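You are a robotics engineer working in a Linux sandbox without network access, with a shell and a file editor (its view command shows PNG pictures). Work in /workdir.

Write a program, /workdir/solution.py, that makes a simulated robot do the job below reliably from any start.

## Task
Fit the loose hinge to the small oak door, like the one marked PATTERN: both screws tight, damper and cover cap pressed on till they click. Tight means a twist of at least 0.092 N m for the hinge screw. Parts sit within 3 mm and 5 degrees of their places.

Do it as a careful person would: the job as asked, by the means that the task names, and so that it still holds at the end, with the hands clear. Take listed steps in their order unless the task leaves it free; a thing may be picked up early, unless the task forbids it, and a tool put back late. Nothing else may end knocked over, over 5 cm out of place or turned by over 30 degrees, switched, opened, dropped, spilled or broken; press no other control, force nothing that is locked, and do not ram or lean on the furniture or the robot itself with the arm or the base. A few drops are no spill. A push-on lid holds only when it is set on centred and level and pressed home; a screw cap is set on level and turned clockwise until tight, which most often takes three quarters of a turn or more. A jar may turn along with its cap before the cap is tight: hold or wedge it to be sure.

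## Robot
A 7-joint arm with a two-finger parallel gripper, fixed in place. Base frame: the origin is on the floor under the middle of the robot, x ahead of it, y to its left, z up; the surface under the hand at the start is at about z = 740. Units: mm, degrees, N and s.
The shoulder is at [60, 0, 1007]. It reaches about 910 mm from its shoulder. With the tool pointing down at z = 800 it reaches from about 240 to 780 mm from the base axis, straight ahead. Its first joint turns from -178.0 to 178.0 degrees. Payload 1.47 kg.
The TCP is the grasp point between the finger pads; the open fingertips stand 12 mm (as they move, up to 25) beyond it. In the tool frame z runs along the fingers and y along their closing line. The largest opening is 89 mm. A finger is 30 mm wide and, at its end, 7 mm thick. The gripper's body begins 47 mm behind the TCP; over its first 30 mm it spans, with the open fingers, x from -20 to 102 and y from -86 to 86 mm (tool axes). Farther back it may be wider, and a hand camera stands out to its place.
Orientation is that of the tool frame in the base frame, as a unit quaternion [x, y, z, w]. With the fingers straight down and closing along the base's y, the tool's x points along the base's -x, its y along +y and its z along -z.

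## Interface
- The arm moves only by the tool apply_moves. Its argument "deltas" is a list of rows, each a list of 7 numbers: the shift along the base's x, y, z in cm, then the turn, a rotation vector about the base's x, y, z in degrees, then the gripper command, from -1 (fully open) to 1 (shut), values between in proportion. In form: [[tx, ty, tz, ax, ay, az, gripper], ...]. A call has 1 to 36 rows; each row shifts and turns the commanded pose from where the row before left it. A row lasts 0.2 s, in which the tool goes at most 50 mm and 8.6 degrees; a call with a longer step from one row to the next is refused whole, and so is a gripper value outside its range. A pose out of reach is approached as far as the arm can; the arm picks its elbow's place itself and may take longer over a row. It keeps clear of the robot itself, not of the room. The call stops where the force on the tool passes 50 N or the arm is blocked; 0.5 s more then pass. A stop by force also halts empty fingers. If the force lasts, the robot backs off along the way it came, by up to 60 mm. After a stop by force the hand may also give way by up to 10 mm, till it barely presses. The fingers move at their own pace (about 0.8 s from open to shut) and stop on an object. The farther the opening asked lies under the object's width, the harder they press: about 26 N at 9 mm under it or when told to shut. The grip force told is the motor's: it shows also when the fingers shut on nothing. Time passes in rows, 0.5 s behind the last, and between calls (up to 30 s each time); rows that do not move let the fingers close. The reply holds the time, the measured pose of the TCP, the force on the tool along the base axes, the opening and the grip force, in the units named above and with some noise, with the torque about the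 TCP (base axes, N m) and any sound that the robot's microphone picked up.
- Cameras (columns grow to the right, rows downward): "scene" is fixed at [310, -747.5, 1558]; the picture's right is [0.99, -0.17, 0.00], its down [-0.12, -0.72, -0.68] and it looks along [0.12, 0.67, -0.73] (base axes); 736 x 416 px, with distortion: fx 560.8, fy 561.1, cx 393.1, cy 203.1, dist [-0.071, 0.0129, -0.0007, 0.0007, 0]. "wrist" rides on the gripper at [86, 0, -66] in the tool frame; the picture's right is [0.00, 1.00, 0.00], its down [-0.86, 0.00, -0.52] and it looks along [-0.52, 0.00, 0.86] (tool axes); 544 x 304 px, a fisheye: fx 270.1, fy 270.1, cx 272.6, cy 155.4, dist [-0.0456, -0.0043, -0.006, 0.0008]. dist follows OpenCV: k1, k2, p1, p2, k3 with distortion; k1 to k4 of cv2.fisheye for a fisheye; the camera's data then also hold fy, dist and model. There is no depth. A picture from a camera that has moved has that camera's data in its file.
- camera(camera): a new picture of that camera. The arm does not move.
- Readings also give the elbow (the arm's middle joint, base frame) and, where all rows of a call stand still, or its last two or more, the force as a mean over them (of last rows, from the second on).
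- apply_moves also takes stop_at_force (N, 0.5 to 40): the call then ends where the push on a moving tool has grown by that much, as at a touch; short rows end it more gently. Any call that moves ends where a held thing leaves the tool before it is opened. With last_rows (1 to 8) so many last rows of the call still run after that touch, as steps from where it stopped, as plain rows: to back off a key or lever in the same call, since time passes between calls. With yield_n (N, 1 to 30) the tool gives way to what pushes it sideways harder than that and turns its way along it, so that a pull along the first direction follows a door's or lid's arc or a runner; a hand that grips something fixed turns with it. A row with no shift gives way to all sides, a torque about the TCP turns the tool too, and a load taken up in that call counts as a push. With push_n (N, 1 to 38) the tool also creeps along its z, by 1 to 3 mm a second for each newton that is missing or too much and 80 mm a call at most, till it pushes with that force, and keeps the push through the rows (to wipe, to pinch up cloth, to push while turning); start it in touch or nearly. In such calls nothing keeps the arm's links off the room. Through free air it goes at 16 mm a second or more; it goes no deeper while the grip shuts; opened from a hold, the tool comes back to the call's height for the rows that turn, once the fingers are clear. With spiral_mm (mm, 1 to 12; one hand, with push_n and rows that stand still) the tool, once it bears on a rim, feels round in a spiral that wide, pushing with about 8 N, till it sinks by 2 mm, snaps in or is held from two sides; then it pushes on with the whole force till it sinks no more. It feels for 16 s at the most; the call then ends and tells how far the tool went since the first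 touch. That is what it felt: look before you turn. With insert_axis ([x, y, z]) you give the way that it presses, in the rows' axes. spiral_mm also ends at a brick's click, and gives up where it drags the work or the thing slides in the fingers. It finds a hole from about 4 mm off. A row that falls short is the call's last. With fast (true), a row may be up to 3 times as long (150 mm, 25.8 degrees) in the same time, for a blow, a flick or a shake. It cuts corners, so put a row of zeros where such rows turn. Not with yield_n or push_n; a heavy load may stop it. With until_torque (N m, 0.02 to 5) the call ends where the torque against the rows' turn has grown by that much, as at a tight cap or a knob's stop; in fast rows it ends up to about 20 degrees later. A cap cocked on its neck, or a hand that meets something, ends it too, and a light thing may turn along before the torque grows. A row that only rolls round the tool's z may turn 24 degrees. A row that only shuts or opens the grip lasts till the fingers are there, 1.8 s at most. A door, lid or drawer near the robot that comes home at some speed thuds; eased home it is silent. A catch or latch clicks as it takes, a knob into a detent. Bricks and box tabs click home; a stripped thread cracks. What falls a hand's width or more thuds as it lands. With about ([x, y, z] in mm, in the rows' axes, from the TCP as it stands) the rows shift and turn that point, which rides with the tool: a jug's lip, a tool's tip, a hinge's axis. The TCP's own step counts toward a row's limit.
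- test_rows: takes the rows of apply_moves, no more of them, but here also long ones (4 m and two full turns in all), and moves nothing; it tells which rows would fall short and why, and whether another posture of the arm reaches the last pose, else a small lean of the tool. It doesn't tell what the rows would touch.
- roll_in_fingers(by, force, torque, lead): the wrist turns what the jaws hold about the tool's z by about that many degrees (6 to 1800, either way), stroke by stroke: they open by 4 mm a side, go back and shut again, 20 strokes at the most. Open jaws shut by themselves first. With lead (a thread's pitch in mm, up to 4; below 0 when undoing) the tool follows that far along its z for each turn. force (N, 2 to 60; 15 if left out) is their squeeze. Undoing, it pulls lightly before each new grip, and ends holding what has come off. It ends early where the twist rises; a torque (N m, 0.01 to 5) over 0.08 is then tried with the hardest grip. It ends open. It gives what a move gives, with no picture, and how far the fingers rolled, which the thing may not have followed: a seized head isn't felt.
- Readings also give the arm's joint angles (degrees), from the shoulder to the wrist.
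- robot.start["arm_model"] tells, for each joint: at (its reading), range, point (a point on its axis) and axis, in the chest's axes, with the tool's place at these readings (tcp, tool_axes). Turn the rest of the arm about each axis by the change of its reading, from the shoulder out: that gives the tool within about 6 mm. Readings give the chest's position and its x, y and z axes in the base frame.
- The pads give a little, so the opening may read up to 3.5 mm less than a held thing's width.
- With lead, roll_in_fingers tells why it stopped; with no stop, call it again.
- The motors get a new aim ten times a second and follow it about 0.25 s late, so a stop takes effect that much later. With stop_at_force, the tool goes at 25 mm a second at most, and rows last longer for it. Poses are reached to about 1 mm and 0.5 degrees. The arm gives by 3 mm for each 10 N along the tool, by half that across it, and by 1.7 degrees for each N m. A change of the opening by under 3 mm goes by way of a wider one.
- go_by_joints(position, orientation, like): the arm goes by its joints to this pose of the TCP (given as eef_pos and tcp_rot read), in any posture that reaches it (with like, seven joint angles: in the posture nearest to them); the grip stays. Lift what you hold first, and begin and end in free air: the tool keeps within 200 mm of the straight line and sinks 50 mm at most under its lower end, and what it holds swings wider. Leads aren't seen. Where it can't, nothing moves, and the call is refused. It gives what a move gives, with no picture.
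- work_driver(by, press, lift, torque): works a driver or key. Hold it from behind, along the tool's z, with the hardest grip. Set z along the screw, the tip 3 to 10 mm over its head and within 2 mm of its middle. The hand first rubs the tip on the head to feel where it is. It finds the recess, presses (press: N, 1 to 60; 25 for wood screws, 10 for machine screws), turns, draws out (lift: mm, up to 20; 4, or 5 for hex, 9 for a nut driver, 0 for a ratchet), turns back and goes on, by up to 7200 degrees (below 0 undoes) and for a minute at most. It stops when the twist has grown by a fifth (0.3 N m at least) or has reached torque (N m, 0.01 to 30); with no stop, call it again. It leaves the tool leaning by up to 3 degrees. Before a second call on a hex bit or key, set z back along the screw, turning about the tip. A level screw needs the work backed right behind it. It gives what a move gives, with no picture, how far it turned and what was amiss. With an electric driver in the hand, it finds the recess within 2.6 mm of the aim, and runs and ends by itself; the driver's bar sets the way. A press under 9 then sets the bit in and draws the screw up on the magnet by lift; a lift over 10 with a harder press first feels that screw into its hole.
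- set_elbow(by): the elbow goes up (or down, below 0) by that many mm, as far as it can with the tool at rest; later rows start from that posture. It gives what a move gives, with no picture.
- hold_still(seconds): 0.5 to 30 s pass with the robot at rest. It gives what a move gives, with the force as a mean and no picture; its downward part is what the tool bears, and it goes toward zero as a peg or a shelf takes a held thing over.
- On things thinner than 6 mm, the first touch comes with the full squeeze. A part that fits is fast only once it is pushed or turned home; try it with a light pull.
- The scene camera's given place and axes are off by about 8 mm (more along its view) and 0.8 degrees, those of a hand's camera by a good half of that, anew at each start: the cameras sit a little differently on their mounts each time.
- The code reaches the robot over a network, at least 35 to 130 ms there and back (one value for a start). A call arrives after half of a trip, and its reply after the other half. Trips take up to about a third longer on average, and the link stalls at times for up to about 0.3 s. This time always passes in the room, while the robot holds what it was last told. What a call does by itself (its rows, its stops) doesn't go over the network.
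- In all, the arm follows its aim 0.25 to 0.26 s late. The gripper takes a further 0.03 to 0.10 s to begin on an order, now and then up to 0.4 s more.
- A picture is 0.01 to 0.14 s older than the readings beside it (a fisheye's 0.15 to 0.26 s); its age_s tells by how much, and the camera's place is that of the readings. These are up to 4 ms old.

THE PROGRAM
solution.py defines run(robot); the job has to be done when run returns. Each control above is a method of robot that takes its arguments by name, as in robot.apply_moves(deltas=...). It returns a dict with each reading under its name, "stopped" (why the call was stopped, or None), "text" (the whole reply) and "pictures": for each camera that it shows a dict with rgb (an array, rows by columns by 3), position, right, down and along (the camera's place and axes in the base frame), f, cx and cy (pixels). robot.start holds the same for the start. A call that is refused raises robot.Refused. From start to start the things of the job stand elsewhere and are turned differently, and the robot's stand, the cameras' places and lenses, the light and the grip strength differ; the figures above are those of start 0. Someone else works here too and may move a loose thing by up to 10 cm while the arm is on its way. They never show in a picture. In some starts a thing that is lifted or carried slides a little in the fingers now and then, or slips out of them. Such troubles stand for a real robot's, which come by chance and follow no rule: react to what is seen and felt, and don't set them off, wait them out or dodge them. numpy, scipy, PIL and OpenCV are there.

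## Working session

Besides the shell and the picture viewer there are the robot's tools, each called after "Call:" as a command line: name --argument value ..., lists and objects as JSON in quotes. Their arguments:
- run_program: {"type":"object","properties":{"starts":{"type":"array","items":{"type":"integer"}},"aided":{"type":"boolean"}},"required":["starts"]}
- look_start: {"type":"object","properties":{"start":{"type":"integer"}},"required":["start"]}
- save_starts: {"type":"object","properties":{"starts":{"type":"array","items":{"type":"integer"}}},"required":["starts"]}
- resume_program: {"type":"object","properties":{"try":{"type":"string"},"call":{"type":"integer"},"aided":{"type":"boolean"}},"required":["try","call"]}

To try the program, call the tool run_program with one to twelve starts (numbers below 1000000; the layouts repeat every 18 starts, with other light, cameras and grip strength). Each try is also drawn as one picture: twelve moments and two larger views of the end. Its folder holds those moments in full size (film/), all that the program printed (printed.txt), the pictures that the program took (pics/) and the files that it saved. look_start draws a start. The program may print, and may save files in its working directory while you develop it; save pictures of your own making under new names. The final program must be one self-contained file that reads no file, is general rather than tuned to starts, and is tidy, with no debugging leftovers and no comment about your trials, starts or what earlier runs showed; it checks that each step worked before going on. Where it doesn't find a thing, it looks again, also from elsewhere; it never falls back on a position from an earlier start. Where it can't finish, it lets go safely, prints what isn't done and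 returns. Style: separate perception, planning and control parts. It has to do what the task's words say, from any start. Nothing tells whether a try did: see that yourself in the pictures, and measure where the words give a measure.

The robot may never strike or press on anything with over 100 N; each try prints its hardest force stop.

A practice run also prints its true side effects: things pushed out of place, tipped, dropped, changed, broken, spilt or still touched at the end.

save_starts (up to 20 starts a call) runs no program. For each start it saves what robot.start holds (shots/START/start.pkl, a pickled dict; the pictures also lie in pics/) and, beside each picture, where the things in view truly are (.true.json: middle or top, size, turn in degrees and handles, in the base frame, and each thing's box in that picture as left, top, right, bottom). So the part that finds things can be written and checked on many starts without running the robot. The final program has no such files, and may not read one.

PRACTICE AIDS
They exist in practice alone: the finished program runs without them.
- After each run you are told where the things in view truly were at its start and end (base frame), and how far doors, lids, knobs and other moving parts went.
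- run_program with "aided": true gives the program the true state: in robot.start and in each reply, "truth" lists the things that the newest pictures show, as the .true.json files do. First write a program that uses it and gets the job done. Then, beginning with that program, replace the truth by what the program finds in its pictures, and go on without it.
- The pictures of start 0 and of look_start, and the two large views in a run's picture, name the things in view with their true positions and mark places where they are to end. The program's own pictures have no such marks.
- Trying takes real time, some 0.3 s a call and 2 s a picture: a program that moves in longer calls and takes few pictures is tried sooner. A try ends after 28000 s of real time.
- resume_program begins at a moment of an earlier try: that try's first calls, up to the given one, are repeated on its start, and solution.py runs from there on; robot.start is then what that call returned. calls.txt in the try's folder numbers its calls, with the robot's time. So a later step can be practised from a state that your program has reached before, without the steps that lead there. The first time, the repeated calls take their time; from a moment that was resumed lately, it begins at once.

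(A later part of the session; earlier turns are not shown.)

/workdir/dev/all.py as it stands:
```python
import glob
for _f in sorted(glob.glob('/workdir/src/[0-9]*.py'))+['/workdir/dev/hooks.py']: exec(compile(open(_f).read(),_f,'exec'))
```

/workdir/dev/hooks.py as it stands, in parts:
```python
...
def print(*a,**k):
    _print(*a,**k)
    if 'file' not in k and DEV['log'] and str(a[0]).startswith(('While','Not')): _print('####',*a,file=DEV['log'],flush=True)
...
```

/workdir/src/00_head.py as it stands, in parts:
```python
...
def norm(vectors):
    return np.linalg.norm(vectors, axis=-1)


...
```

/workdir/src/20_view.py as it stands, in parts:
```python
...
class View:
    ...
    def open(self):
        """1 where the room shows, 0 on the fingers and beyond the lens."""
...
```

```bash
cd /workdir; cat src/33_planner.py
```

```text
def viewing_pose(target, reach, side, tilt, heading):
    """The tool pose that puts the camera at reach from the target, tilted from straight above towards side."""
    rotation = rot(tilt * rot(side * Z) @ Y) @ hand_down(heading, CAMERA_TILT)
    return pose(target - rotation @ apply(CAMERA_MOUNT, reach * Z), rotation)


def between(first, last, count):
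    """Poses evenly spaced on the straight way from first to last; first is left out."""
    swing = rotvec(last[:3, :3] @ first[:3, :3].T)
    return [pose(first[:3, 3] + part * (last - first)[:3, 3], rot(part * swing) @ first[:3, :3])
            for part in np.arange(1, count + 1) / count]


def detour(jig, start, end):
    """The corners of a short way between two points that keeps off the pitfalls as far as it can."""
    def cost(way):
        steps = np.concatenate([line(first, last, 2) for first, last in zip(way, way[1:])])
        return len(steps) + 4 * sum(over(steps, [box]).sum() for box in PITFALLS)

    start, end = apply(inverse(jig), [start, end]) * [1, 1, 0]
    ways = ([start, *via, end] for count in range(4) for via in itertools.permutations(WAYPOINTS, count))
    return apply(jig, min(ways, key=cost))


class Planner:
    """Chooses views, ways, grips and strokes for one state of the table."""

    def __init__(self, kinematics, terrain):
        self.kinematics, self.terrain = kinematics, terrain

    def reaches(self, tools, like=None):
        angles, reached = self.kinematics.solve(tools, like)
        return reached & (self.terrain.above(self.kinematics.forearm(angles), 12).min(1) > 0)

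    def free(self, tools, gap, margin=1.5):
        """Which of the poses the arm can take with the hand clear of everything."""
        free = self.terrain.clearance(tools, hand_points(gap), margin) > 0
        if free.any():
            free[free] = self.reaches(np.asarray(tools)[free])
        return free

    def views(self, target, reach, count, twist=0):
        """Tool poses that see the target from directions as different as the arm and the surroundings allow."""
        sights = [(0, 0)] + [(side + twist, tilt) for tilt in (18, 36) for side in range(0, 360, 30)]
        options = list(itertools.product((0, 60, 130), sights, np.arange(-120, 121, 40) + twist))
        any_opening = np.vstack([hand_points(gap) for gap in (0, FULL_GAP / 2, FULL_GAP)])
        for way in range(0, 400, 40):
            aim, azimuth = target + way * self.kinematics.easier(target), self.kinematics.azimuth(target)
            tools = np.array([viewing_pose(aim, reach + more, azimuth + side, tilt, azimuth + heading)
                              for more, (side, tilt), heading in options])
            lean = angle_between(tools[:, :3, 2], -Z)
            cost = lean / 6 + [more / 5 + abs(heading) / 30 for more, _, heading in options]
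            usable = (lean < 48) & (self.terrain.clearance(tools, any_opening, 12) > 10)
            usable[usable] = self.free(tools[usable], FULL_GAP)
            if usable.any():
                break
        else:
            return []
        tools, eyes = tools[usable], (tools[usable] @ CAMERA_MOUNT)[:, :3, 3]
        hidden = self.terrain.above(np.linspace(target, eyes, 60)[3:]).min(0) < 0
        cost, directions = cost[usable] + 60 * hidden, unit(eyes - target)
        chosen = [np.argmin(cost + angle_between(directions, Z))]
        while len(chosen) < count:
            apart = np.min([angle_between(directions, directions[index]) for index in chosen], 0)
            chosen.append(np.argmin(cost - apart))
        return list(tools[chosen[::-1]])

    def route(self, angles, start, end, points):
        """The poses in the lowest clear swing by the joints from over start to over end, with the last posture; or None."""
        def rises_clear(tool, top):
            clearance = self.terrain.clearance([tool, *between(tool, top, 10)], points, 0)
            return clearance[1:].min() >= min(0, clearance[0] - 0.1)

        for rise in range(0, 400, 25):
            level = min(start[2, 3], end[2, 3]) + rise
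            tops = [tool if tool[2, 3] >= level else self.kinematics.within_reach(shift(z=level - tool[2, 3]) @ tool)
                    for tool in (start, end)]
            postures = np.linspace(self.kinematics.solve(tops[:1], angles)[0][0], self.kinematics.solve(tops[1:])[0][0], 40)
            swing = [tops[0], *self.kinematics.forward(postures[2:-2])[0], tops[1]]
            if (self.terrain.clearance(swing, points, 12).min() > 12 and all(map(rises_clear, (start, end), tops))
                    and self.terrain.above(self.kinematics.forearm(postures), 12).min() > 0):
                return swing, postures[-1]
        return None

    def carriage(self, angles, start, end, points):
        """Tool poses that lead low over the ground from start to end; none if out of reach or if the wrist might flip."""
        first, last = self.kinematics.solve([start], angles)[0][0], self.kinematics.solve([end])[0][0]
        way = detour(self.terrain.jig, start[:3, 3], end[:3, 3])
        for corners in (way, way[[0, -1]]):
            ways = np.r_[0, np.cumsum(norm(np.diff(corners, axis=0)))]
            postures = np.linspace(first, last, int(max(ways[-1] / 16, np.abs(last - first).max() / 6)) + 2)
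            tools, steps = self.kinematics.forward(postures)[0], np.arange(len(postures))
            tools[:, :3, 3] = np.transpose([np.interp(steps / steps[-1] * ways[-1], ways, axis) for axis in corners.T])
            tools[0], tools[-1] = start, end
            lowest = tools[:, 2, 3] + 8 - self.terrain.clearance(tools, points, 12)
            lowest[[0, -1]] = np.maximum(lowest, tools[:, 2, 3])[[0, -1]]
            tools[:, 2, 3] = (lowest - 12 * np.maximum(np.abs(steps - steps[:, None]) - 1, 0)).max(1)
            if first[5] * last[5] > 0 and self.reaches(tools, postures).all():
                return list(tools)
        return []

    def grips(self, thing, grips):
        """Those of the grips that can be taken on the thing where it is, best first."""
        if not grips:
            return
        tools = thing.frame @ np.array([grip.hold for grip in grips])
        sweeps = (apply(tool, np.vstack([hand_points(grip.width), hand_points(grip.width + grip.spare)]))
                  for tool, grip in zip(tools, grips))
        tight = np.array([[self.terrain.above(sweep, margin).min() <= 0 for margin in (1.5, 4.5, 12)] for sweep in sweeps])
        cost = (tight @ [0, 12, 4] + [grip.cost for grip in grips] + angle_between(tools[:, :3, 2], -Z) / 5
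                + np.abs(wrap(heading_of(tools) - self.kinematics.azimuth(thing.middle))) / 30)
        order = [index for index in np.argsort(cost) if not tight[index, 0]]
        for at in range(0, len(order), 60):
            batch = order[at:at + 60]
            hovers = [backed_off(tools[index], grips[index].hover) for index in batch]
            yield from (grips[index] for index in np.compress(self.reaches(tools[batch]) & self.reaches(hovers), batch))

    def dragging(self, thing, failed_ways):
        """Two tool poses between which the shut fingertips, set on top of the thing, draw it into the open; or None."""
        def crowding(way):
            depths = [-self.terrain.above(cloud + part * way, margin) for part in (0.3, 0.6, 1) for margin in (0, 12, 45)]
            return 4 * np.mean(np.array(depths[::3]) > 2) + np.mean(np.array(depths[1::3]) > 2) + np.mean(depths[2::3]) / 200

        cloud = apply(thing.frame, thing.shape.cloud())
        aims = cloud.mean(0) + np.vstack([0 * Z, circle(Z, thing.shape.size / 2, 99)[0][::3]])
        tops = [cloud[np.argmax(cloud[:, 2] - norm((cloud - aim)[:, :2]) / 2)] for aim in aims]
        ways = sorted(circle(Z, 30, 8)[0], key=lambda way: crowding(way) - way @ self.kinematics.easier(tops[0]) / 3000)
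        ways.sort(key=lambda way: sum(angle_between(way, failed) < 25 for failed in failed_ways))
        for choice, pokes, top in itertools.product((ways[:3], ways[3:8]), (FLAT_POKES, LEANING_POKES), tops):
            starts = pose(top) @ pokes
            starts = starts[self.free(shift(z=-1) @ starts, 0)]
            for way in choice:
                for start in sorted(starts, key=lambda tool: 600 * tool[2, 2] + apply(tool, fingertip(0) * Z) @ unit(way)):
                    if self.free([shift(z=HOVER) @ start, *between(start, pose(way) @ start, 8)], 0).all():
                        return start, pose(way) @ start
        return None

    def stroke(self, frame, hold, gap):
        """The longest run of clockwise turns about the frame's z that the hand can make with this hold."""
        turns = self.kinematics.azimuth(frame[:3, 3]) - heading_of(frame @ hold) + np.arange(150, -151, -7.5)
        tools = np.array([frame @ turn(z=angle) @ hold for angle in turns])
        free = self.free(tools, gap) & self.reaches(shift(z=15) @ tools)
        free[1:] &= np.abs(np.diff(self.kinematics.solve(tools)[0], axis=0)).max(1) < 45
        runs = [list(run) for usable, run in itertools.groupby(range(len(turns)), lambda index: free[index]) if usable]
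        return turns[max(runs, key=len, default=[])]

    def level_spots(self, near, room):
        """Spots with that much bare, level ground round them; near ones that are easy to reach come first."""
        x0, x1, _, y1 = TABLE
        spots = apply(self.terrain.jig, box_points((x0 + 70, x1 - 70, -170, y1 - 70, 0, 0), 25))
        spots[:, 2] -= self.terrain.above(spots)
        around = np.concatenate([circle(Z, radius, 15)[0] for radius in line(5, room, 15)])
        spots = spots[np.abs(self.terrain.above(spots[:, None] + around, 12)).max(1) < 1]
        awkward = np.maximum(np.abs(self.kinematics.radius(spots) - 520) - 70, 0)
        return spots[np.argsort(norm(spots - near) + 2 * awkward)]

    def proving(self, shape, frame, hold):
        """A frame, turned like the given one, in which the held thing just touches bare ground; and that ground's height."""
        spots, cloud = self.level_spots(frame[:3, 3], 32), shape.cloud(8) @ frame[:3, :3].T
        for spot in sorted(spots, key=lambda spot: -round(spot[2])):
            proving = pose(spot - cloud[:, 2].min() * Z, frame[:3, :3])
            if (self.terrain.above(cloud + proving[:3, 3], 12).min() > -1
                    and self.free([shift(z=height) @ proving @ hold for height in (3, HOVER)], 40).all()):
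                return proving, spot[2]
        raise Trouble("there is no bare ground within reach")

    def parking_spots(self, thing):
        spots = self.level_spots(thing.middle, min(thing.shape.size / 2 + 25, 80))
        return spots[apply(self.terrain.to_jig, spots)[:, 2] < 1][:60:6]

    def stand(self, hold):
        """The least turned frame in which the screwdriver can be set into its stand with this hold, or None."""
        frames = self.terrain.jig @ DRIVER_PLACE @ np.array([turn(z=yaw) for yaw in sorted(range(-180, 180, 45), key=abs)])
        return next(iter(frames[self.free(frames @ hold, 45) & self.reaches(shift(z=DRIVER_HOVER) @ frames @ hold)]), None)

    def parking(self, thing, hold):
        """A frame for the thing, as upright as the hold allows, from which it can be taken well; or None."""
        if thing.shape is DRIVER and hold[2, 3] > HANDLE[:, 2].min():
            return self.stand(hold)
        rests = [rest for rest in (resting(thing.shape, rest) for rest in RESTS[thing.shape])
                 if (rest @ hold)[2, 2] < -0.45 and apply(rest @ hold, hand_points(20))[:, 2].min() > -2]
        for rest in rests:
            for spot in self.parking_spots(thing):
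                inwards = pose(spot) @ turn(z=self.kinematics.azimuth(spot) + 180)
                frames = np.array([inwards @ turn(z=angle) @ rest for angle in sorted(range(-180, 180, 30), key=abs)])
                for frame in frames[self.free(shift(z=2) @ frames @ hold, 40) & self.reaches(shift(z=HOVER) @ frames @ hold)]:
                    parked = replace(thing, frame=frame)
                    if next(self.grips(parked, makeshift_grips(parked)[0]), None):
                        return frame
        return None

    def laying(self, thing, hold):
        """The tool pose over free table that, once lowered, leaves the held thing low, and not upside down again."""
        cloud, options = apply(inverse(hold), thing.shape.cloud(8)), []
        for spot, pitch in itertools.product(self.parking_spots(thing), (60,) if thing.inverted else range(-40, 61, 20)):
            rotation = hand_down(self.kinematics.azimuth(spot), pitch)
            middle, bottom = rotation @ cloud.mean(0), (np.vstack([cloud, hand_points(40)]) @ rotation[2]).min()
            tool = pose(spot - (middle[0], middle[1], bottom - 40), rotation)
            if self.free([tool, shift(z=-38) @ tool], 40).all():
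                options.append((middle[2] - bottom, tool))
        if not options:
            raise Trouble("there is no free table within reach")
        return min(options, key=score_of)[1]
```

```bash
cd /workdir; cat src/50_job.py src/90_run.py src/32_grips.py
```

```text
# ======================================================================================================================
# The job
# ======================================================================================================================

LEAD, THREAD, RECESS = 2.0, 10, 3   # the screw's advance in a turn, its way in, and the depth of its cross
HEAD = 2                            # from the middle of the screw's head to its top
TIGHT = 0.25                        # N m, with a good margin over what the hinge screw needs
PATIENCE = 2000                     # s after which a step is not begun anew


def helix(frame, turns, hold, push=0.0, floor=-np.inf):
    """Tool poses that turn a screw in from its frame, pressing on by push mm but sinking no lower than floor."""
    return [frame @ shift(z=max(floor, LEAD * (angle - turns[0]) / 360 - push)) @ turn(z=angle) @ hold for angle in turns]


class Job:
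    """The steps of fitting the hinge. Each checks its own result and may be run again after a Trouble."""

    def __init__(self, worker):
        self.worker, self.arm, self.scene = worker, worker.arm, worker.scene
        self.cup = self.scene.jig @ HINGE_PLACE
        self.holes = {screw: self.scene.jig @ place for screw, place in zip(self.scene.screws, SCREW_PLACES)}
        self.proud = {}        # how far each started screw still stands out
        self.fast = set()      # the screws that are tight and the clips that have clicked

    def fits_at(self, thing, frame):
        """A test of whether a hold lets the hand put the thing in that frame and open there."""
        planner = self.worker.planner(thing)
        return lambda hold: planner.free([frame @ hold, shift(z=HOVER) @ frame @ hold], GRIPS[thing.shape][0].width + 10).all()

    def hinge_sits(self, skew):
        """Whether the hinge is seen to be in its hole, and less than skew out of square."""
        self.worker.locate(self.scene.hinge)
        frame = self.scene.hinge.frame
        return distance(frame, self.cup) < 2 and angle_between(frame[:3, 0], self.cup[:3, 0]) < skew

    def seat_hinge(self):
        worker, hinge = self.worker, self.scene.hinge
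        for _ in range(4):
            if self.hinge_sits(2.5):
                return
            worker.fetch(hinge, self.fits_at(hinge, self.cup))
            worker.insert(self.cup, 15, 8, 2)
            worker.release()
        raise Trouble("the hinge does not sit square in its hole")

    def square_hinge(self):
        """Setting the screws turns the hinge within their play; fingers that close on its arm turn it back."""
        arm, hinge = self.arm, self.scene.hinge
        for grip in itertools.islice(self.worker.planner(hinge).grips(replace(hinge, frame=self.cup), SQUARING_GRIPS), 3):
            if self.hinge_sits(1):
                return
            tool, opening = self.cup @ grip.hold, grip.width + grip.spare
            arm.grip(opening)
            self.worker.travel(backed_off(tool, HOVER))
            if arm.move(tool, step=4, stop_at_force=6):
                arm.move(0, opening)
            arm.lift(HOVER, step=12)

    def check_hinge(self):
        if not self.hinge_sits(4):
            raise Trouble("the hinge does not sit square in its hole")

    def bites(self):
        """Whether the held screw withstands a light pull."""
        seated = self.arm.tool
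        self.arm.move(shift(z=2.5) @ seated, rest=3)
        load = self.arm.load
        self.arm.move(seated)
        return load < -2

    def start_screw(self, screw, hole):
        """Set a screw into its hole and turn it with the fingers until its thread bites."""
        worker, planner, mouth = self.worker, self.worker.planner(screw), shift(z=THREAD) @ hole
        worker.locate(screw)
        worker.fetch(screw, lambda hold: len(planner.stroke(mouth, hold, 18)) > 5)
        turns = planner.stroke(mouth, worker.hold, 18)[:19]
        if len(turns) < 3:
            raise Trouble("the screw cannot be turned as it is held")
        mouth, turns = mouth @ turn(z=turns[0]), turns - turns[0]
        for place in worker.approaches(mouth, 14):
            height = worker.lower(place, 6, 3)
            if abs(height) < 1.6:
                self.proud[screw] = THREAD - LEAD * np.ptp(turns) / 360
                self.arm.move(*helix(place, turns, worker.hold, push=2 - height))
                if self.bites():
                    return worker.release(8, 14)
                del self.proud[screw]
                self.arm.move(*helix(shift(z=6) @ place, turns, worker.hold)[::-1])

    def finger_stroke(self, screw, hole):
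        """The most upright hold, clear of the flange, with which the fingers can turn the screw, and its turns."""
        planner = self.worker.planner(screw)
        choices = [(0, inset) for inset in SCREW_INSETS] + [(pitch, SCREW_INSETS[0]) for pitch in range(5, 31, 5)]
        holds = [shift(z=-0.5) @ pinch(0, *choice) for choice in choices]
        strokes = [planner.stroke(hole, hold, 15)[:19] for hold in holds]
        best = np.argmax([len(turns) * 0.97 ** pitch for turns, (pitch, _) in zip(strokes, choices)])
        if len(strokes[best]) < 3:
            raise Trouble("the fingers cannot turn the screw there")
        return holds[best], strokes[best]

    def feel_head(self, screw, hole, above):
        """Measure with the shut fingertips how far the screw stands out."""
        self.arm.move(above, 3)
        self.arm.touch(THREAD + 8)
        tips = inverse(hole) @ self.arm.tool @ shift(z=fingertip(0))
        self.proud[screw] = tips[:3, 3] @ tips[:3, 2] / tips[2, 2] - HEAD
        screw.frame = shift(z=self.proud[screw]) @ hole
        self.arm.move(above, 15)
        if self.proud[screw] < -1.5:
            del self.proud[screw]
            raise Trouble("the screw is not in its hole")

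    def run_down(self, screw, hole):
        """Turn the started screw in with the fingers, as long as they get a good hold of its head."""
        hold, turns = self.finger_stroke(screw, hole)
        upright = hold[2, 2] < -0.9999
        swing, least, sunk = (20, 2, 3.5) if upright else (8.4, 3.5, 5.8)
        turns = turns[::2] if upright else turns
        above = shift(z=THREAD + 8) @ hole @ turn(z=turns[0]) @ hold
        self.worker.travel(above)
        for _ in range(4):
            before = self.proud[screw]
            with suppress(Slip):
                for proud in np.arange(before, max(least, before - 6), -LEAD * np.ptp(turns) / 360):
                    height = max(0, proud - sunk)
                    back = [shift(z=height + 4) @ hole @ turn(z=angle) @ hold for angle in turns[::-1]]
                    forth = helix(shift(z=height) @ hole, turns, hold, 1, -height)
                    self.arm.move(shift(z=-4) @ back[-1], 0, *forth, 15, *back, step=4, swing=swing)
            self.arm.lift(8)
            self.feel_head(screw, hole, above)
            if not least + 1 < self.proud[screw] < before - 0.5:
                return

    def set_screw(self, screw):
        if not self.proud:
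            self.seat_hinge()   # until a screw holds it, any mishap may have shifted it
        if screw not in self.proud:
            self.start_screw(screw, self.holes[screw])
        self.arm.grip(15)
        self.run_down(screw, self.holes[screw])

    def drive(self, screw, hole):
        """Turn the screw with the held screwdriver, in quarter turns, until the twist says that it is tight."""
        worker, proud = self.worker, max(0, self.proud[screw])
        self.proud[screw] = min(proud + 2, THREAD)   # should this try fail, the next allows for a higher head
        bottom = shift(z=HEAD - RECESS) @ hole
        turns = worker.planner().stroke(bottom, worker.hold, 27)
        if len(turns) < 13:
            raise Trouble("the screwdriver cannot be turned as it is held")
        turns = turns[len(turns) // 2 - 6:][:13]
        bottom, turns, clear = bottom @ turn(z=turns[0]), turns - turns[0], proud + RECESS + 3
        for place in worker.approaches(bottom, 14):
            for _ in range(int(4 * (proud + 1.5) / LEAD)):
                height = worker.lower(place, clear, 4)
                if not -2 < height < proud + RECESS + 1:
                    break
                if not self.arm.move(*helix(place, turns, worker.hold, 3 - height), swing=3.8, until_torque=TIGHT):
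                    self.fast.add(screw)
                    return self.arm.lift(14, step=4)
                engaged = (worker.held_frame - place)[2, 3] < proud + 1
                self.arm.move(*helix(shift(z=clear + 1) @ place, turns, worker.hold)[::-1], step=4)
                if not engaged:
                    break

    def tighten(self):
        def suits(hold):
            """Room for the strokes, and reach to put the screwdriver back even after it has slid down in the fingers."""
            return (all(len(planner.stroke(self.holes[screw], hold, 27)) > 14 for screw in loose)
                    and planner.stand(shift(z=20) @ hold) is not None)

        worker, driver = self.worker, self.scene.driver
        planner, loose = worker.planner(driver), [screw for screw in self.holes if screw not in self.fast]
        if not loose:
            return
        worker.locate(driver)
        worker.fetch(driver, suits)
        worker.draw_out()
        for screw in loose:
            self.drive(screw, self.holes[screw])

    def put_driver_back(self):
        worker, driver = self.worker, self.scene.driver
        if worker.held:
            worker.park()
        for _ in range(3):
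            worker.locate(driver)
            if distance(driver.frame, self.scene.jig @ DRIVER_PLACE) < 4:
                return
            worker.rearrange(driver)
        raise Trouble("the screwdriver is not in its stand")

    def clip_on(self, clip, offset):
        """Press the damper or the cap onto the hinge's arm until it clicks, and see that it stays."""
        worker, seat = self.worker, self.scene.hinge.frame @ offset
        if clip not in self.fast:
            worker.locate(clip)
            worker.fetch(clip, self.fits_at(clip, seat))
            clicks = self.arm.clicks
            for place in worker.approaches(seat, 24):
                worker.lower(place, 11, 20)
                if self.arm.clicks > clicks:
                    break
            self.fast.add(clip)
            worker.release()
        if not shows(worker.look_at(clip.middle, 160, 2), clip.shape, seat):
            self.fast.remove(clip)
            raise Trouble(f"the {clip.shape.name} did not stay on")

    def steps(self):
        return [("seat the hinge", self.seat_hinge),
                ("set the first screw", partial(self.set_screw, self.scene.screws[0])),
                ("set the second screw", partial(self.set_screw, self.scene.screws[1])),
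                ("square the hinge", self.square_hinge),
                ("tighten the screws", self.tighten),
                ("put the screwdriver back", self.put_driver_back),
                ("check the fixed hinge", self.check_hinge),
                ("press the damper on", partial(self.clip_on, self.scene.damper, DAMPER_PLACE)),
                ("press the cover cap on", partial(self.clip_on, self.scene.cap, CAP_PLACE))]


def persist(worker, name, step, tries=15):
    """Run a step until it works, with the hand made empty and clear before each new try; False if it never does."""
    deadline = worker.arm.reading["clock"] + PATIENCE
    for attempt in range(tries):
        if worker.arm.reading["clock"] > deadline:
            break
        try:
            if attempt:
                worker.recover()
            step()
            return True
        except (Trouble, worker.arm.robot.Refused, ValueError) as trouble:   # the last where the pictures allow no fit
            print(f"While trying to {name}: {trouble}.")
    return False


def run(robot):
    worker = Worker(robot)
    home = worker.arm.tool
    if not persist(worker, "find the work", worker.get_bearings, 2):
        print("Not done: the whole job.")
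        return
    undone = list(itertools.dropwhile(lambda step: persist(worker, *step), Job(worker).steps()))
    persist(worker, "withdraw", partial(worker.withdraw, home), 3)
    print(f"Not done: {', '.join(name for name, _ in undone)}." if undone else "The hinge is fitted.")
HOVER, DRIVER_HOVER = 32, 66


@dataclass(frozen=True, eq=False)
class Grip:
    """A way to hold a thing: the tool's pose in the thing's frame, its width there, the spare opening, and a cost."""
    hold: np.ndarray
    width: float
    spare: float
    cost: float
    hover: float = HOVER


def pinch(heading, pitch, inset=15):
    """The tool's pose for closed fingers whose lowest corner is at z = 0 and at most inset from the z axis."""
    side, inset = (1 if pitch >= 0 else -1), (min(inset, 15 - abs(pitch) / 3) if pitch else inset)
    return turn(z=heading) @ pose(-side * inset * X, hand_down(0, pitch)) @ shift(15 * side, 0, -fingertip(0))


def pinches(width, spots, headings, pitches, spares):
    """Grips at spots (x, z of the fingers' lowest corner, cost); upright ones and wide openings cost least."""
    return [Grip(shift(x, 0, z) @ pinch(heading, pitch), width, spare, cost + abs(pitch) + spares[0] - spare)
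            for (x, z, cost), heading, pitch, spare in itertools.product(spots, headings, pitches, spares)]


def in_rest(rest, grips):
    """Grips that were laid out level round a thing that rests turned."""
    return [replace(grip, hold=inverse(rest) @ grip.hold) for grip in grips]


def poke(heading, pitch, roll):
    """The tool's pose that puts the lowest edge or corner of the shut fingertips on the origin."""
    rotation = hand_down(heading, pitch) @ rot(roll * X)
    return pose(rotation=rotation) @ pose(np.sign(rotation[2].round(3)) * (15, 7, fingertip(0)))


def blind(slant):
    """The cost of a slant of the hand at which the screwdriver's handle hides its shaft from the camera."""
    return 25 * (abs(slant - 48) < 11)


PITCHES = (0, 10, -10, 20, -20, 30, -30, 42, -42)
SCREW_INSETS = (9, 21)   # off the middle of the pads, so that their corners clear the hinge's link as they turn
GRIPS = {
    HINGE: pinches(18, [(x, z, abs(x + 42) / 2 + 2 * abs(z - 6)) for x in (-35, -42, -50, -60, -70, -80) for z in (2, 6, 9, 12)],
                   (0, 180), PITCHES, (16, 8)),
    DAMPER: pinches(24, [(0, 3, 0), (0, 9, 6), (-8, 3, 8), (8, 3, 8)], (0, 180), PITCHES, (16, 8)),
    CAP: pinches(24, [(0, 2, 0), (0, 5, 6), (-10, 2, 8), (10, 2, 8)], (0, 180), PITCHES, (16, 8)),
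    SCREW: [Grip(shift(z=-6.5) @ pinch(heading, pitch, inset), 9, spare, abs(pitch) + 10 * bool(pitch) + inset / 4 - spare)
            for heading in range(0, 360, 15) for pitch in PITCHES for inset in SCREW_INSETS[:1 if pitch else 2]
            for spare in (12, 7)],
    DRIVER: [Grip(pose(130 * Z, hand_down(heading, pitch)) @ shift(z=-10), 27, 18, pitch + blind(pitch), DRIVER_HOVER)
             for heading in range(0, 360, 45) for pitch in range(0, 66, 5)]}
SQUARING_GRIPS = pinches(18, [(-72, 12, 0)], (0, 180), PITCHES, (16,))
# Held at the edge of the pads, a screw that stands on its head can be leant over close to the table.
TOPPLING_GRIPS = [Grip(UPSIDE_DOWN @ shift(z=-1) @ pinch(heading, 0, 6), 9, spare, -spare)
                  for heading in range(0, 360, 15) for spare in (12, 7)]
# Taken from behind with the hand nearly level, a lying screw points along the fingers.
RAISING_GRIPS = in_rest(SCREW_LYING, pinches(9, [(2.7, -4.5, 0)], (180,), (60,), (12, 7)))
# So does a lying screwdriver; but its length lets the hand set it up with a steeper grip as well.
LIFTING_GRIPS = [Grip(inverse(DRIVER_LYING) @ shift(along, 0, -11) @ pinch(heading, side * pitch), 27, spare,
                      blind(side * (90 - pitch)) - pitch - spare - 20 * side)
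                 for along in (130, 145) for heading, side in ((180, 1), (0, -1)) for pitch in range(0, 61, 10)
                 for spare in (18, 8)]
SHAFT_GRIPS = in_rest(DRIVER_LYING, pinches(6, [(x, z, 3 * z - x) for x in (64, 55, 40, 25) for z in (-7, -4, -2)],
                                            (0, 180), PITCHES, (12, 7)))
FLAT_POKES = np.array([poke(heading, 0, 0) @ shift(x, y)
                       for heading in range(0, 360, 15) for x in (-10, 0, 10) for y in (-3, 0, 3)])
LEANING_POKES = np.array([poke(heading, pitch, roll)
                          for heading in range(0, 360, 15) for pitch in range(-45, 61, 15) for roll in range(-45, 46, 15)])


def working_grips(thing):
    """Grips with which the thing, as it rests, can be put into its place."""
    return GRIPS[thing.shape] if thing.upright else RAISING_GRIPS if thing.shape is SCREW else []


def levelled(thing, heading):
    """The frame and size of the thing as it rests, on z = 0 round the z axis, with x towards the heading."""
    rest = turn(z=-heading) @ pose(rotation=thing.frame[:3, :3])
    points = apply(rest, thing.shape.cloud(8))
    size = np.ptp(points, axis=0)
    return pose(-points.min(0) - size * [0.5, 0.5, 0]) @ rest, size


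def tipping_grips(thing):
    """Slanted grips that let the hand tip a thing over by a right angle: onto its underside, or from its back onto its end."""
    rest, (length, width, _) = levelled(thing, bearing(-thing.frame[:3, 0 if thing.inverted else 2]))
    return in_rest(rest, pinches(round(width), [(length / 2 - 22.5, 2, 0)], (0,), (55,), (14, 7))
                   + pinches(round(width), [(length / 2 - 23.2, 2, 0)], (180,), (-35,), (14, 7)))


def grabs(thing):
    """Grips from all round, which leave it to the closing fingers to line the thing up."""
    grips = []
    for heading in range(0, 360, 10):
        rest, (length, width, height) = levelled(thing, heading)
        for z in (0.6,) if thing.shape is SCREW else (2.5, 0.55 * height):
            spots = [(x, z, 4 * width + abs(x) / 2 + z) for x in np.linspace(-1, 1, 9) * (length / 4 + 9)]
            grips += in_rest(rest, pinches(round(width), spots, (0,), (0,), (12, 6))
                             + pinches(round(width), spots[4:5], (0,), (20, -20, 42, -42), (12, 6)))
    return grips


def askew(grips, yaws):
    """The grips with the hand leant sideways and turned."""
    tips = shift(z=fingertip(0))
    return [replace(grip, cost=grip.cost + 2 * abs(roll) + abs(yaw),
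                    hold=grip.hold @ tips @ turn(x=roll) @ turn(z=yaw) @ shift(z=-abs(roll) / 4) @ inverse(tips))
            for grip in grips for roll in (0, 12, -12, 24, -24) for yaw in yaws]


def makeshift_grips(thing):
    """Sets of grips with which to move a thing to a better place, the best set first."""
    if thing.shape is DRIVER:
        return [working_grips(thing) or LIFTING_GRIPS, SHAFT_GRIPS, askew(LIFTING_GRIPS + SHAFT_GRIPS, (0,))]
    if thing.shape is HINGE:
        return [GRIPS[HINGE], askew(GRIPS[HINGE], (0, 25, -25))]
    if thing.shape is SCREW and thing.inverted:
        return [TOPPLING_GRIPS]
    all_round = grabs(thing)
    return [working_grips(thing) or tipping_grips(thing), all_round, askew(all_round[1::2], (0,))]


def lined_up(hold, shape):
    """The hold after the pads have centred the thing and turned it flat against them."""
    held = inverse(hold)
    if shape.boxes:
        across = max(np.vstack([held[:3, :3].T, -held[:3, :3].T]), key=lambda axis: axis[1])
    else:
        across = unit(Y - held[1, 2] * held[:3, 2]) if abs(held[1, 2]) < 0.8 else Y
    swing = unit(np.cross(across, Y)) * angle_between(across, Y)
    held = nudge(held, (0, 0, 0, *swing), shift(z=fingertip(0) - 6))
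    return inverse(shift(y=-apply(held, shape.middle)[1]) @ held)


def backed_off(tool, height):
    """The pose from which the fingers come down on a thing: above, but with no shift along their closing line."""
    return pose(height * unit(Z - tool[2, 1] * tool[:3, 1])) @ tool
```

```bash
cd /workdir; cat src/31_plan.py; cat src/22_scene.py
```

```text
class Terrain:
    """How high things stand over each spot of the table. What clears it also clears it anywhere straight above."""
    CELL, SIZE = 1.5, 1000

    def __init__(self, jig, clouds=()):
        self.jig, self.to_jig = jig, inverse(jig)
        self.heights = np.zeros((self.SIZE, self.SIZE), np.float32)
        for x0, x1, y0, y1, _, top in JIG.boxes + KEEP_OUT:
            (i0, i1), (j0, j1) = self._cells(np.array([[x0, y0], [x1, y1]]))
            patch = self.heights[i0:i1 + 1, j0:j1 + 1]
            np.maximum(patch, top, out=patch)
        cv2.circle(self.heights, (self.SIZE // 2,) * 2, round(CUP_RADIUS / self.CELL), CUP_FLOOR, -1)
        for cloud in clouds:
            points = apply(self.to_jig, cloud)
            np.maximum.at(self.heights, self._cells(points), points[:, 2])
        self.widened = {0: self.heights}

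    def _cells(self, points):
        cells = np.clip(np.rint(points[..., :2] / self.CELL).astype(int) + self.SIZE // 2, 0, self.SIZE - 1)
        return cells[..., 0], cells[..., 1]

    def above(self, points, margin=0):
        """How far the points are above all that stands within margin of them."""
        if margin not in self.widened:
            width = 2 * int(np.ceil(margin / self.CELL)) + 1
            self.widened[margin] = cv2.dilate(self.heights, cv2.getStructuringElement(cv2.MORPH_ELLIPSE, (width, width)))
        points = apply(self.to_jig, points)
        return points[..., 2] - self.widened[margin][self._cells(points)]

    def clearance(self, frames, points, margin):
        """For each frame, the least height over the terrain of points that ride with it."""
        return np.array([self.above(apply(frame, points), margin).min() for frame in frames])


@dataclass(eq=False)
class Thing:
    """A loose thing: how it is recognised, where it is (None if not known), and whether it fell since it was last seen."""
    shape: Shape
    cue: Callable
    cue_heights: tuple
    fit: Callable
    sure: float
    frame: np.ndarray = None
    fell: bool = False

    @property
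    def middle(self):
        return apply(self.frame, self.shape.middle)

    @property
    def upright(self):
        return self.frame[2, 2] > 0.6

    @property
    def inverted(self):
        return self.frame[2, 2] < -0.6


class Scene:
    """What is known of the table: the jig and the loose things."""

    def __init__(self, jig):
        self.jig = jig
        self.hinge = Thing(HINGE, brass_cue, (5, 45), fit_hinge, 1.2)
        self.damper = Thing(DAMPER, blue_cue, (8, 20), partial(fit_clip, DAMPER, 14), 1.2)
        self.cap = Thing(CAP, dark_cue, (4, 14), partial(fit_clip, CAP, 21), 1.25)
        self.screws = [Thing(SCREW, glint_cue, (2, 14), fit_screw, 1.4) for _ in SCREW_PLACES]
        self.parts = [self.hinge, self.damper, self.cap, *self.screws]
        self.driver = Thing(DRIVER, orange_cue, (10, 200), partial(fit_driver, jig @ DRIVER_PLACE), 1.15, jig @ DRIVER_PLACE)
        self.misses = []                   # points at which the fingers shut on nothing
        self.clutter = np.zeros((0, 3))    # points of plugs and leads that lie about

    def placed(self, without=None):
        """The shapes and frames of the pattern and of each loose thing whose place is known."""
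        pattern = self.jig @ PATTERN_PLACE
        loose = [thing for thing in (*self.parts, self.driver) if thing is not without and thing.frame is not None]
        return [(HINGE, pattern), (DAMPER, pattern @ DAMPER_PLACE), (CAP, pattern @ CAP_PLACE),
                *((thing.shape, thing.frame) for thing in loose)]

    def clouds(self, without=None):
        return [apply(frame, shape.cloud()) for shape, frame in self.placed(without)]

    def terrain(self, without=None):
        sway = [apply(self.jig, box_points(SWAY, 1.4))] if self.driver.fell else []
        return Terrain(self.jig, [*self.clouds(without), self.clutter, *sway])

    def note_fall(self, thing, frame):
        thing.frame = shift(z=5 - self.terrain(thing).above(apply(frame, thing.shape.middle))) @ frame
        thing.fell = True

    def note_clutter(self, views, near):
        """Map what lies on the table round a point and has a vivid colour, apart from the known things."""
        points = box_points((-50, 50, -50, 50, 1, 13), 1.4) + (*near[:2], self.jig[2, 3])
        ground = points[:, 2] - Terrain(self.jig, self.clouds()).above(points, 3)
        elsewhere = np.abs(self.clutter - near)[:, :2].max(1) > 50
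        vivid = (vividness(views, points) > 0.75) & (ground < self.jig[2, 3] + 1)
        self.clutter = np.vstack([self.clutter[elsewhere], points[vivid]])

    def sightings(self, thing, views, bare, known):
        """Points where these views may show the thing, best first, with their votes."""
        (low, high), glinting = thing.cue_heights, thing.cue is glint_cue

        def plausible(points):
            local, height = apply(inverse(self.jig), points), bare.above(points)
            missed = sum(norm((points - miss)[:, :2]) < 15 for miss in self.misses)
            apart = known.above(points, 4) >= np.minimum(bare.above(points, 4) - FLANGE_STEP, high if glinting else low)
            return (over(local, [TABLE], -8) & ~over(local, KEEP_OUT + GLINTING * glinting, 4)
                    & (low <= height) & (height <= high) & apart & (missed < 2))

        return spot(views, thing.cue, self.jig[2, 3] + np.arange(low, high + 40, 2.0), plausible)

    def discounted(self, screw, point, vote, views, known):
        """The vote for a glint and the views of it, less what known things or the pin of a plug account for there."""
        beside = [(shape, align(shape, frame, views, (1, 1, 0, 0, 0, 3), (2, 1.5, 1))) for shape, frame in self.placed(screw)
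                  if norm(apply(frame, shape.cloud()) - point).min() < 14]
        if beside:
            return min(vote, 0.25), [without_edges(view, beside) for view in views]
        ring = circle(Z, 11, 2)[0] + (*point[:2], self.jig[2, 3] + 10)
        on_plug = (vividness(views, ring) > 0.45) & (known.above(ring, 30) > 9)
        return (0 if on_plug.any() else vote), views

    def candidates(self, thing, views, count, near=None):
        """The evidence and the frame for each of the thing's best sightings, all over or near a point; the best first."""
        bare, known, results = Terrain(self.jig), Terrain(self.jig, self.clouds(thing)), []
        sightings = [(point, vote) for point, vote in self.sightings(thing, views, bare, known)
                     if near is None or norm((point - near)[:2]) < 25 + thing.shape.size / 3]
        for point, vote in sightings[:count]:
            if clear := best_views(views, point, known):
                if thing.cue is glint_cue:
                    vote, clear = self.discounted(thing, point, vote, clear, known)
                floors = {point[2] - bare.above(point) + step for step in (0, bare.above(point, 4) - known.above(point, 4))}
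                score, frame = max((thing.fit(clear, point, floor) for floor in floors), key=score_of)
                heights = known.above(apply(frame, thing.shape.cloud()))
                if heights.min() < 6 and np.mean(heights < -2) < 0.25:
                    results.append((score + vote, frame))
        return sorted(results, key=score_of, reverse=True)


def shows(views, shape, frame):
    """Whether the pictures show the shape at that frame."""
    return edge_scores(shape, level_shifts(1, 0.5) @ frame, views, 0.3).max() > 0.2
```

```bash
cd /workdir; cat dev/lg.sh; cat dev/mk.sh; ls; R=$(ls -d */065_start139 2>/dev/null); echo $R; D=$(dirname $R); grep -h "REFUSED" $D/*/printed.txt | sed 's/\[[0-9]*\]//' | sort | uniq -c; grep -c "REFUSED" $D/0[4-6]*/printed.txt | grep -v ':0'
```

```text
#!/bin/bash
# lg.sh RUN [FROM TO]: notes only, or all lines between two calls
if [ -z "$2" ]; then grep -h '^####' /workdir/runs/$1/log.txt | cut -c6-190 | sed -E 's/ +/ /g; s/\[ /[/g; s/\. /  /g; s/ +/ /g'
else awk -v a=$2 -v b=$3 '$1+0==$1{n=$1} n>=a&&n<=b' /workdir/runs/$1/log.txt | sed -E "s/the commanded pose/CP/; s/, / /g; s/-?0\.0 -?0\.0 -?0\.0\]/]/; s/'stop_at_force': /F/; s/ +/ /g" | cut -c1-210; fi
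#!/bin/bash
# mk.sh RUN CALL FIRST [LAST] [extra code]
cat > /workdir/solution.py <<EOT
exec(open('/workdir/dev/all.py').read())
def run(robot):
    w,j=restore(robot,'$1',$2);DEV['verbose']=1
    $5
    try:
        for step in j.steps()[$3:$4]:
            if not persist(w,*step): break
    except Exception: traceback.print_exc(file=__import__('sys').stdout,limit=-3)
    checkpoint('end');dump()
EOT
Th.npy
a.txt
b.txt
dev
hin.pkl
hm.npz
mont.py
ov.py
pics
pl.py
runs
shots
solution.py
solution_034.py
solution_060.py
src
src_old1
src_old2
src_old3
src_old4
src_old5
src_old6
src_old7
start0
t.py
t2.py
t3.py
t4.py
t5.py
t6.py
t7.py
runs/065_start139
```

```bash
cd /workdir; cat dev/main.py; cat dev/lab.py | head -60; cat dev/ed.py
```

```text
exec(open('/workdir/dev/all.py').read())
import glob,pickle,time,sys,os
for f in sorted(glob.glob('/workdir/src/[0-8]*.py')): exec(compile(open(f).read(),f,'exec'))
np.set_printoptions(precision=2,suppress=True,linewidth=200)
RUN={int(d.split('start')[1]):d for d in sorted(glob.glob('/workdir/runs/01[789]_*'))}
def load(run,cal=True):
    run=RUN.get(run,run);V=[];jig=None;mount=CAMERA_MOUNT
    tint=None
    if cal: jig,mount,*tint=pickle.load(open(run+'/cal.pkl','rb'))
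    cam=Camera();cam.mount=mount
    for p in pickle.load(open(run+'/pics.pkl','rb')):
        if p['model']!='fisheye': continue
        v=View(p,cam,p['read']['eef_pos'],p['read']['finger_gap']);v.tag=p.get('tag');v.truth=p.get('truth');v.p=p;V.append(v)
    if tint: cam.tint=tint[0]
    elif cal and len(V)>10: cam.tint=table_tint(V,jig)
    return V,jig
def crop(v,c,half,size=300,draw=(),img=None,gamma=.75):
    "crop of +-half mm round point c, with shapes drawn"
    p=v.project(np.asarray(c,float));s=size/(2*half*v.scale(c));M=np.array([[s,0,size/2-s*p[0]],[0,s,size/2-s*p[1]]])
    im=cv2.warpAffine((255*(v.rgb/255.)**gamma).astype(np.uint8) if img is None else img,M,(size,size),flags=cv2.INTER_CUBIC)
    if im.ndim==2: im=np.dstack([im]*3)
    for (sh,fr),col in zip(draw,[(255,0,0),(0,255,0),(255,255,0),(0,255,255)]*9):
        for q in traced(sh,fr,v)[1]*s+M[:,2]: cv2.circle(im,(int(q[0]*16),int(q[1]*16)),9,col,-1,cv2.LINE_8,4)
    return im
def label(im,t): cv2.putText(im,str(t),(2,12),0,.42,(255,255,0),1);return im
def sheet(ims,cols,name='m.png'):
    ims=list(ims)
    while len(ims)%cols: ims.append(ims[0]*0)
    cv2.imwrite('/workdir/pics/'+name,np.vstack([np.hstack(ims[i:i+cols]) for i in range(0,len(ims),cols)])[...,::-1])
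def show(T): return np.r_[T[:3,3],Rotation.from_matrix(T[:3,:3]).as_euler('ZYX',degrees=True)]
def groups(V):
    "close-up triples with the truth of their thing"
    V=[v for v in V if v.tag not in('survey','hole','driver')];out=[]
    for v in V:
        ts=[t for t in v.truth if t['name']==v.tag]
        if not ts: continue
        t=min(ts,key=lambda t:norm(v.project(t['centre'])-v.centre))
        if norm(v.project(t['centre'])-v.centre)>60: continue
        if out and out[-1][0]['centre']==t['centre']: out[-1][1].append(v)
        else: out.append((t,[v]))
    return [o for o in out if len(o[1])>1]
def refine_shape(shape,cases,free,reach=1.5,prior=2.,mount=False):
    "cases: (frame, views). Returns the shape's parameter changes with their sigmas."
    nb,nr,nd=len(shape.boxes),len(shape.rings),len(shape.rods);n=6*nb+4*nr+7*nd;H=np.eye(n)/prior**2;g=np.zeros(n)
    for frame,views in cases:
        A=[];Bm=[];E=[];Wt=[]
        for v in views:
            P,N,off,w=match_edges(shape,frame,v,reach)
            if not len(P): continue
            f=lambda Q,fr=frame:(v.project(apply(fr,Q))*N).sum(1)
            e=f(P)-off;d=np.stack([(f(P+.01*a)-f(P))/.01 for a in np.eye(3)],1);J=np.zeros((len(P),n));used=np.zeros(len(P),bool)
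            for k,r in enumerate(shape.rings):
                on=(abs(norm(P-r[:3])-r[3])<1e-6)&(abs(P[:,2]-r[2])<1e-6);o=6*nb+4*k;used|=on
                J[on,o:o+3]=d[on];J[on,o+3]=(d*unit(P-r[:3])).sum(1)[on]
            for k,b in enumerate(shape.boxes):
                b=np.reshape(b,(3,2));on=abs(P[:,:,None]-b)<1e-6;ok=(on.any(2).sum(1)==2)&((P>b[:,0]-1e-6)&(P<b[:,1]+1e-6)).all(1)&~used;used|=ok
                J[ok,6*k:6*k+6]=(on*d[:,:,None]).reshape(-1,6)[ok]
            for k,(a,b,r) in enumerate(shape.rods):
                a=np.array(a,float);u=b-a;t=(P-a)@u/(u@u);q=P-a-t[:,None]*u;on=(abs(norm(q)-r)<1e-6)&(t>-1e-6)&(t<1+1e-6)&~used;o=6*nb+4*nr+7*k;used|=on
                J[on,o:o+7]=np.c_[d*(1-t[:,None]),d*t[:,None],(d*unit(q)).sum(1)][on]
            K=[(f(P,nudge(frame,.01*np.eye(6)[k],pose(apply(frame,shape.middle))))-f(P))/.01 for k in free]
def sub(f,a,b):
    import glob
    f=glob.glob(f'/workdir/src/{f}_*.py')[0] if f.isdigit() else f
    s=open(f).read();assert s.count(a)==1,(f,s.count(a),a);open(f,'w').write(s.replace(a,b))
def between(f,a,b,new):
    "replace from the start of a up to the start of b (None: end of file)"
    import glob
    f=glob.glob(f'/workdir/src/{f}_*.py')[0] if f.isdigit() else f
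    s=open(f).read();assert s.count(a)==1,(f,s.count(a),a);i=s.index(a);j=len(s) if b is None else s.index(b,i+1)
    open(f,'w').write(s[:i]+new+s[j:])
```

```bash
cd /workdir; grep -h "REFUSED" runs/*/log.txt | sed 's/\[[0-9]*\]//' | sort | uniq -c; grep -c "REFUSED" runs/*/log.txt | grep -v ':0'; grep -h " go_by" runs/*/log.txt | wc -l; cat dev/all.py
```

```text
     21 ####  REFUSED go_by_joints it found no way there; nothing moved
runs/028_start13/log.txt:1
runs/029_start0/log.txt:1
runs/029_start11/log.txt:1
runs/032_start14/log.txt:1
runs/038_start36/log.txt:1
runs/038_start37/log.txt:1
runs/038_start41/log.txt:2
runs/043_start54/log.txt:1
runs/048_start62/log.txt:1
runs/052_start72/log.txt:1
runs/052_start79/log.txt:4
runs/056_start87/log.txt:1
runs/057_start105/log.txt:1
runs/057_start98/log.txt:1
runs/065_start139/log.txt:2
runs/065_start154/log.txt:1
14489
import glob
for _f in sorted(glob.glob('/workdir/src/[0-9]*.py'))+['/workdir/dev/hooks.py']: exec(compile(open(_f).read(),_f,'exec'))
```

```bash
cd /workdir; cat > /tmp/sc.py <<'E'
import re,glob,numpy as np
for name in ('hinge','damper','cap','screw','screwdriver'):
    good=[];bad=[]
    for f in sorted(glob.glob('runs/0[4-6]*/log.txt')):
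        for l in open(f):
            m=re.search(r'examine (?:cover )?'+name+r' at \[.*?\] ([\d.]+) \[.*?\] mid \[(.*?)\] true \[(.*?)\]',l)
            if m:
                a=np.array(m[2].split(),float);b=np.array(m[3].split(),float)
                (good if np.linalg.norm(a-b)<(6 if name!='screwdriver' else 20) else bad).append((float(m[1]),f.split('/')[1]))
    good.sort();bad.sort()
    print(name,len(good),'lowest good',good[:8]);print('   bad',len(bad),bad[-8:])
E
python3 /tmp/sc.py
```

```text
hinge 451 lowest good [(0.87, '052_start67'), (0.99, '052_start67'), (1.04, '065_start139'), (1.09, '065_start139'), (1.28, '043_start49'), (1.28, '065_start139'), (1.33, '065_start146'), (1.4, '044_start66')]
   bad 3 [(0.37, '052_start67'), (0.69, '057_start94'), (0.73, '065_start139')]
damper 261 lowest good [(0.98, '062_start129'), (1.02, '061_start129'), (1.03, '061_start129'), (1.03, '062_start129'), (1.06, '061_start129'), (1.06, '061_start129'), (1.07, '062_start129'), (1.08, '061_start129')]
   bad 135 [(1.18, '062_start129'), (1.18, '062_start129'), (1.18, '062_start129'), (1.18, '062_start129'), (1.19, '062_start129'), (1.19, '062_start129'), (1.2, '062_start129'), (1.2, '062_start129')]
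cap 103 lowest good [(1.16, '044_start61'), (1.18, '044_start61'), (1.2, '044_start61'), (1.21, '044_start61'), (1.21, '044_start61'), (1.22, '044_start61'), (1.24, '044_start61'), (1.25, '044_start61')]
   bad 2 [(0.83, '044_start61'), (1.04, '061_start125')]
screw 282 lowest good [(1.43, '043_start46'), (1.43, '052_start79'), (1.49, '044_start63'), (1.51, '052_start79'), (1.54, '057_start101'), (1.55, '043_start46'), (1.57, '052_start79'), (1.57, '058_start92')]
   bad 93 [(1.28, '044_start64'), (1.29, '044_start64'), (1.3, '044_start64'), (1.31, '044_start64'), (1.33, '044_start64'), (1.34, '044_start64'), (1.44, '044_start64'), (1.55, '052_start79')]
screwdriver 201 lowest good [(0.82, '050_start57'), (0.83, '050_start57'), (1.22, '050_start57'), (1.24, '050_start57'), (1.32, '050_start57'), (1.33, '050_start57'), (1.4, '050_start57'), (1.42, '057_start98')]
   bad 20 [(0.54, '050_start57'), (0.55, '050_start57'), (0.56, '050_start57'), (0.56, '050_start57'), (0.84, '050_start57'), (0.85, '050_start57'), (0.87, '050_start57'), (1.14, '056_start87')]
```

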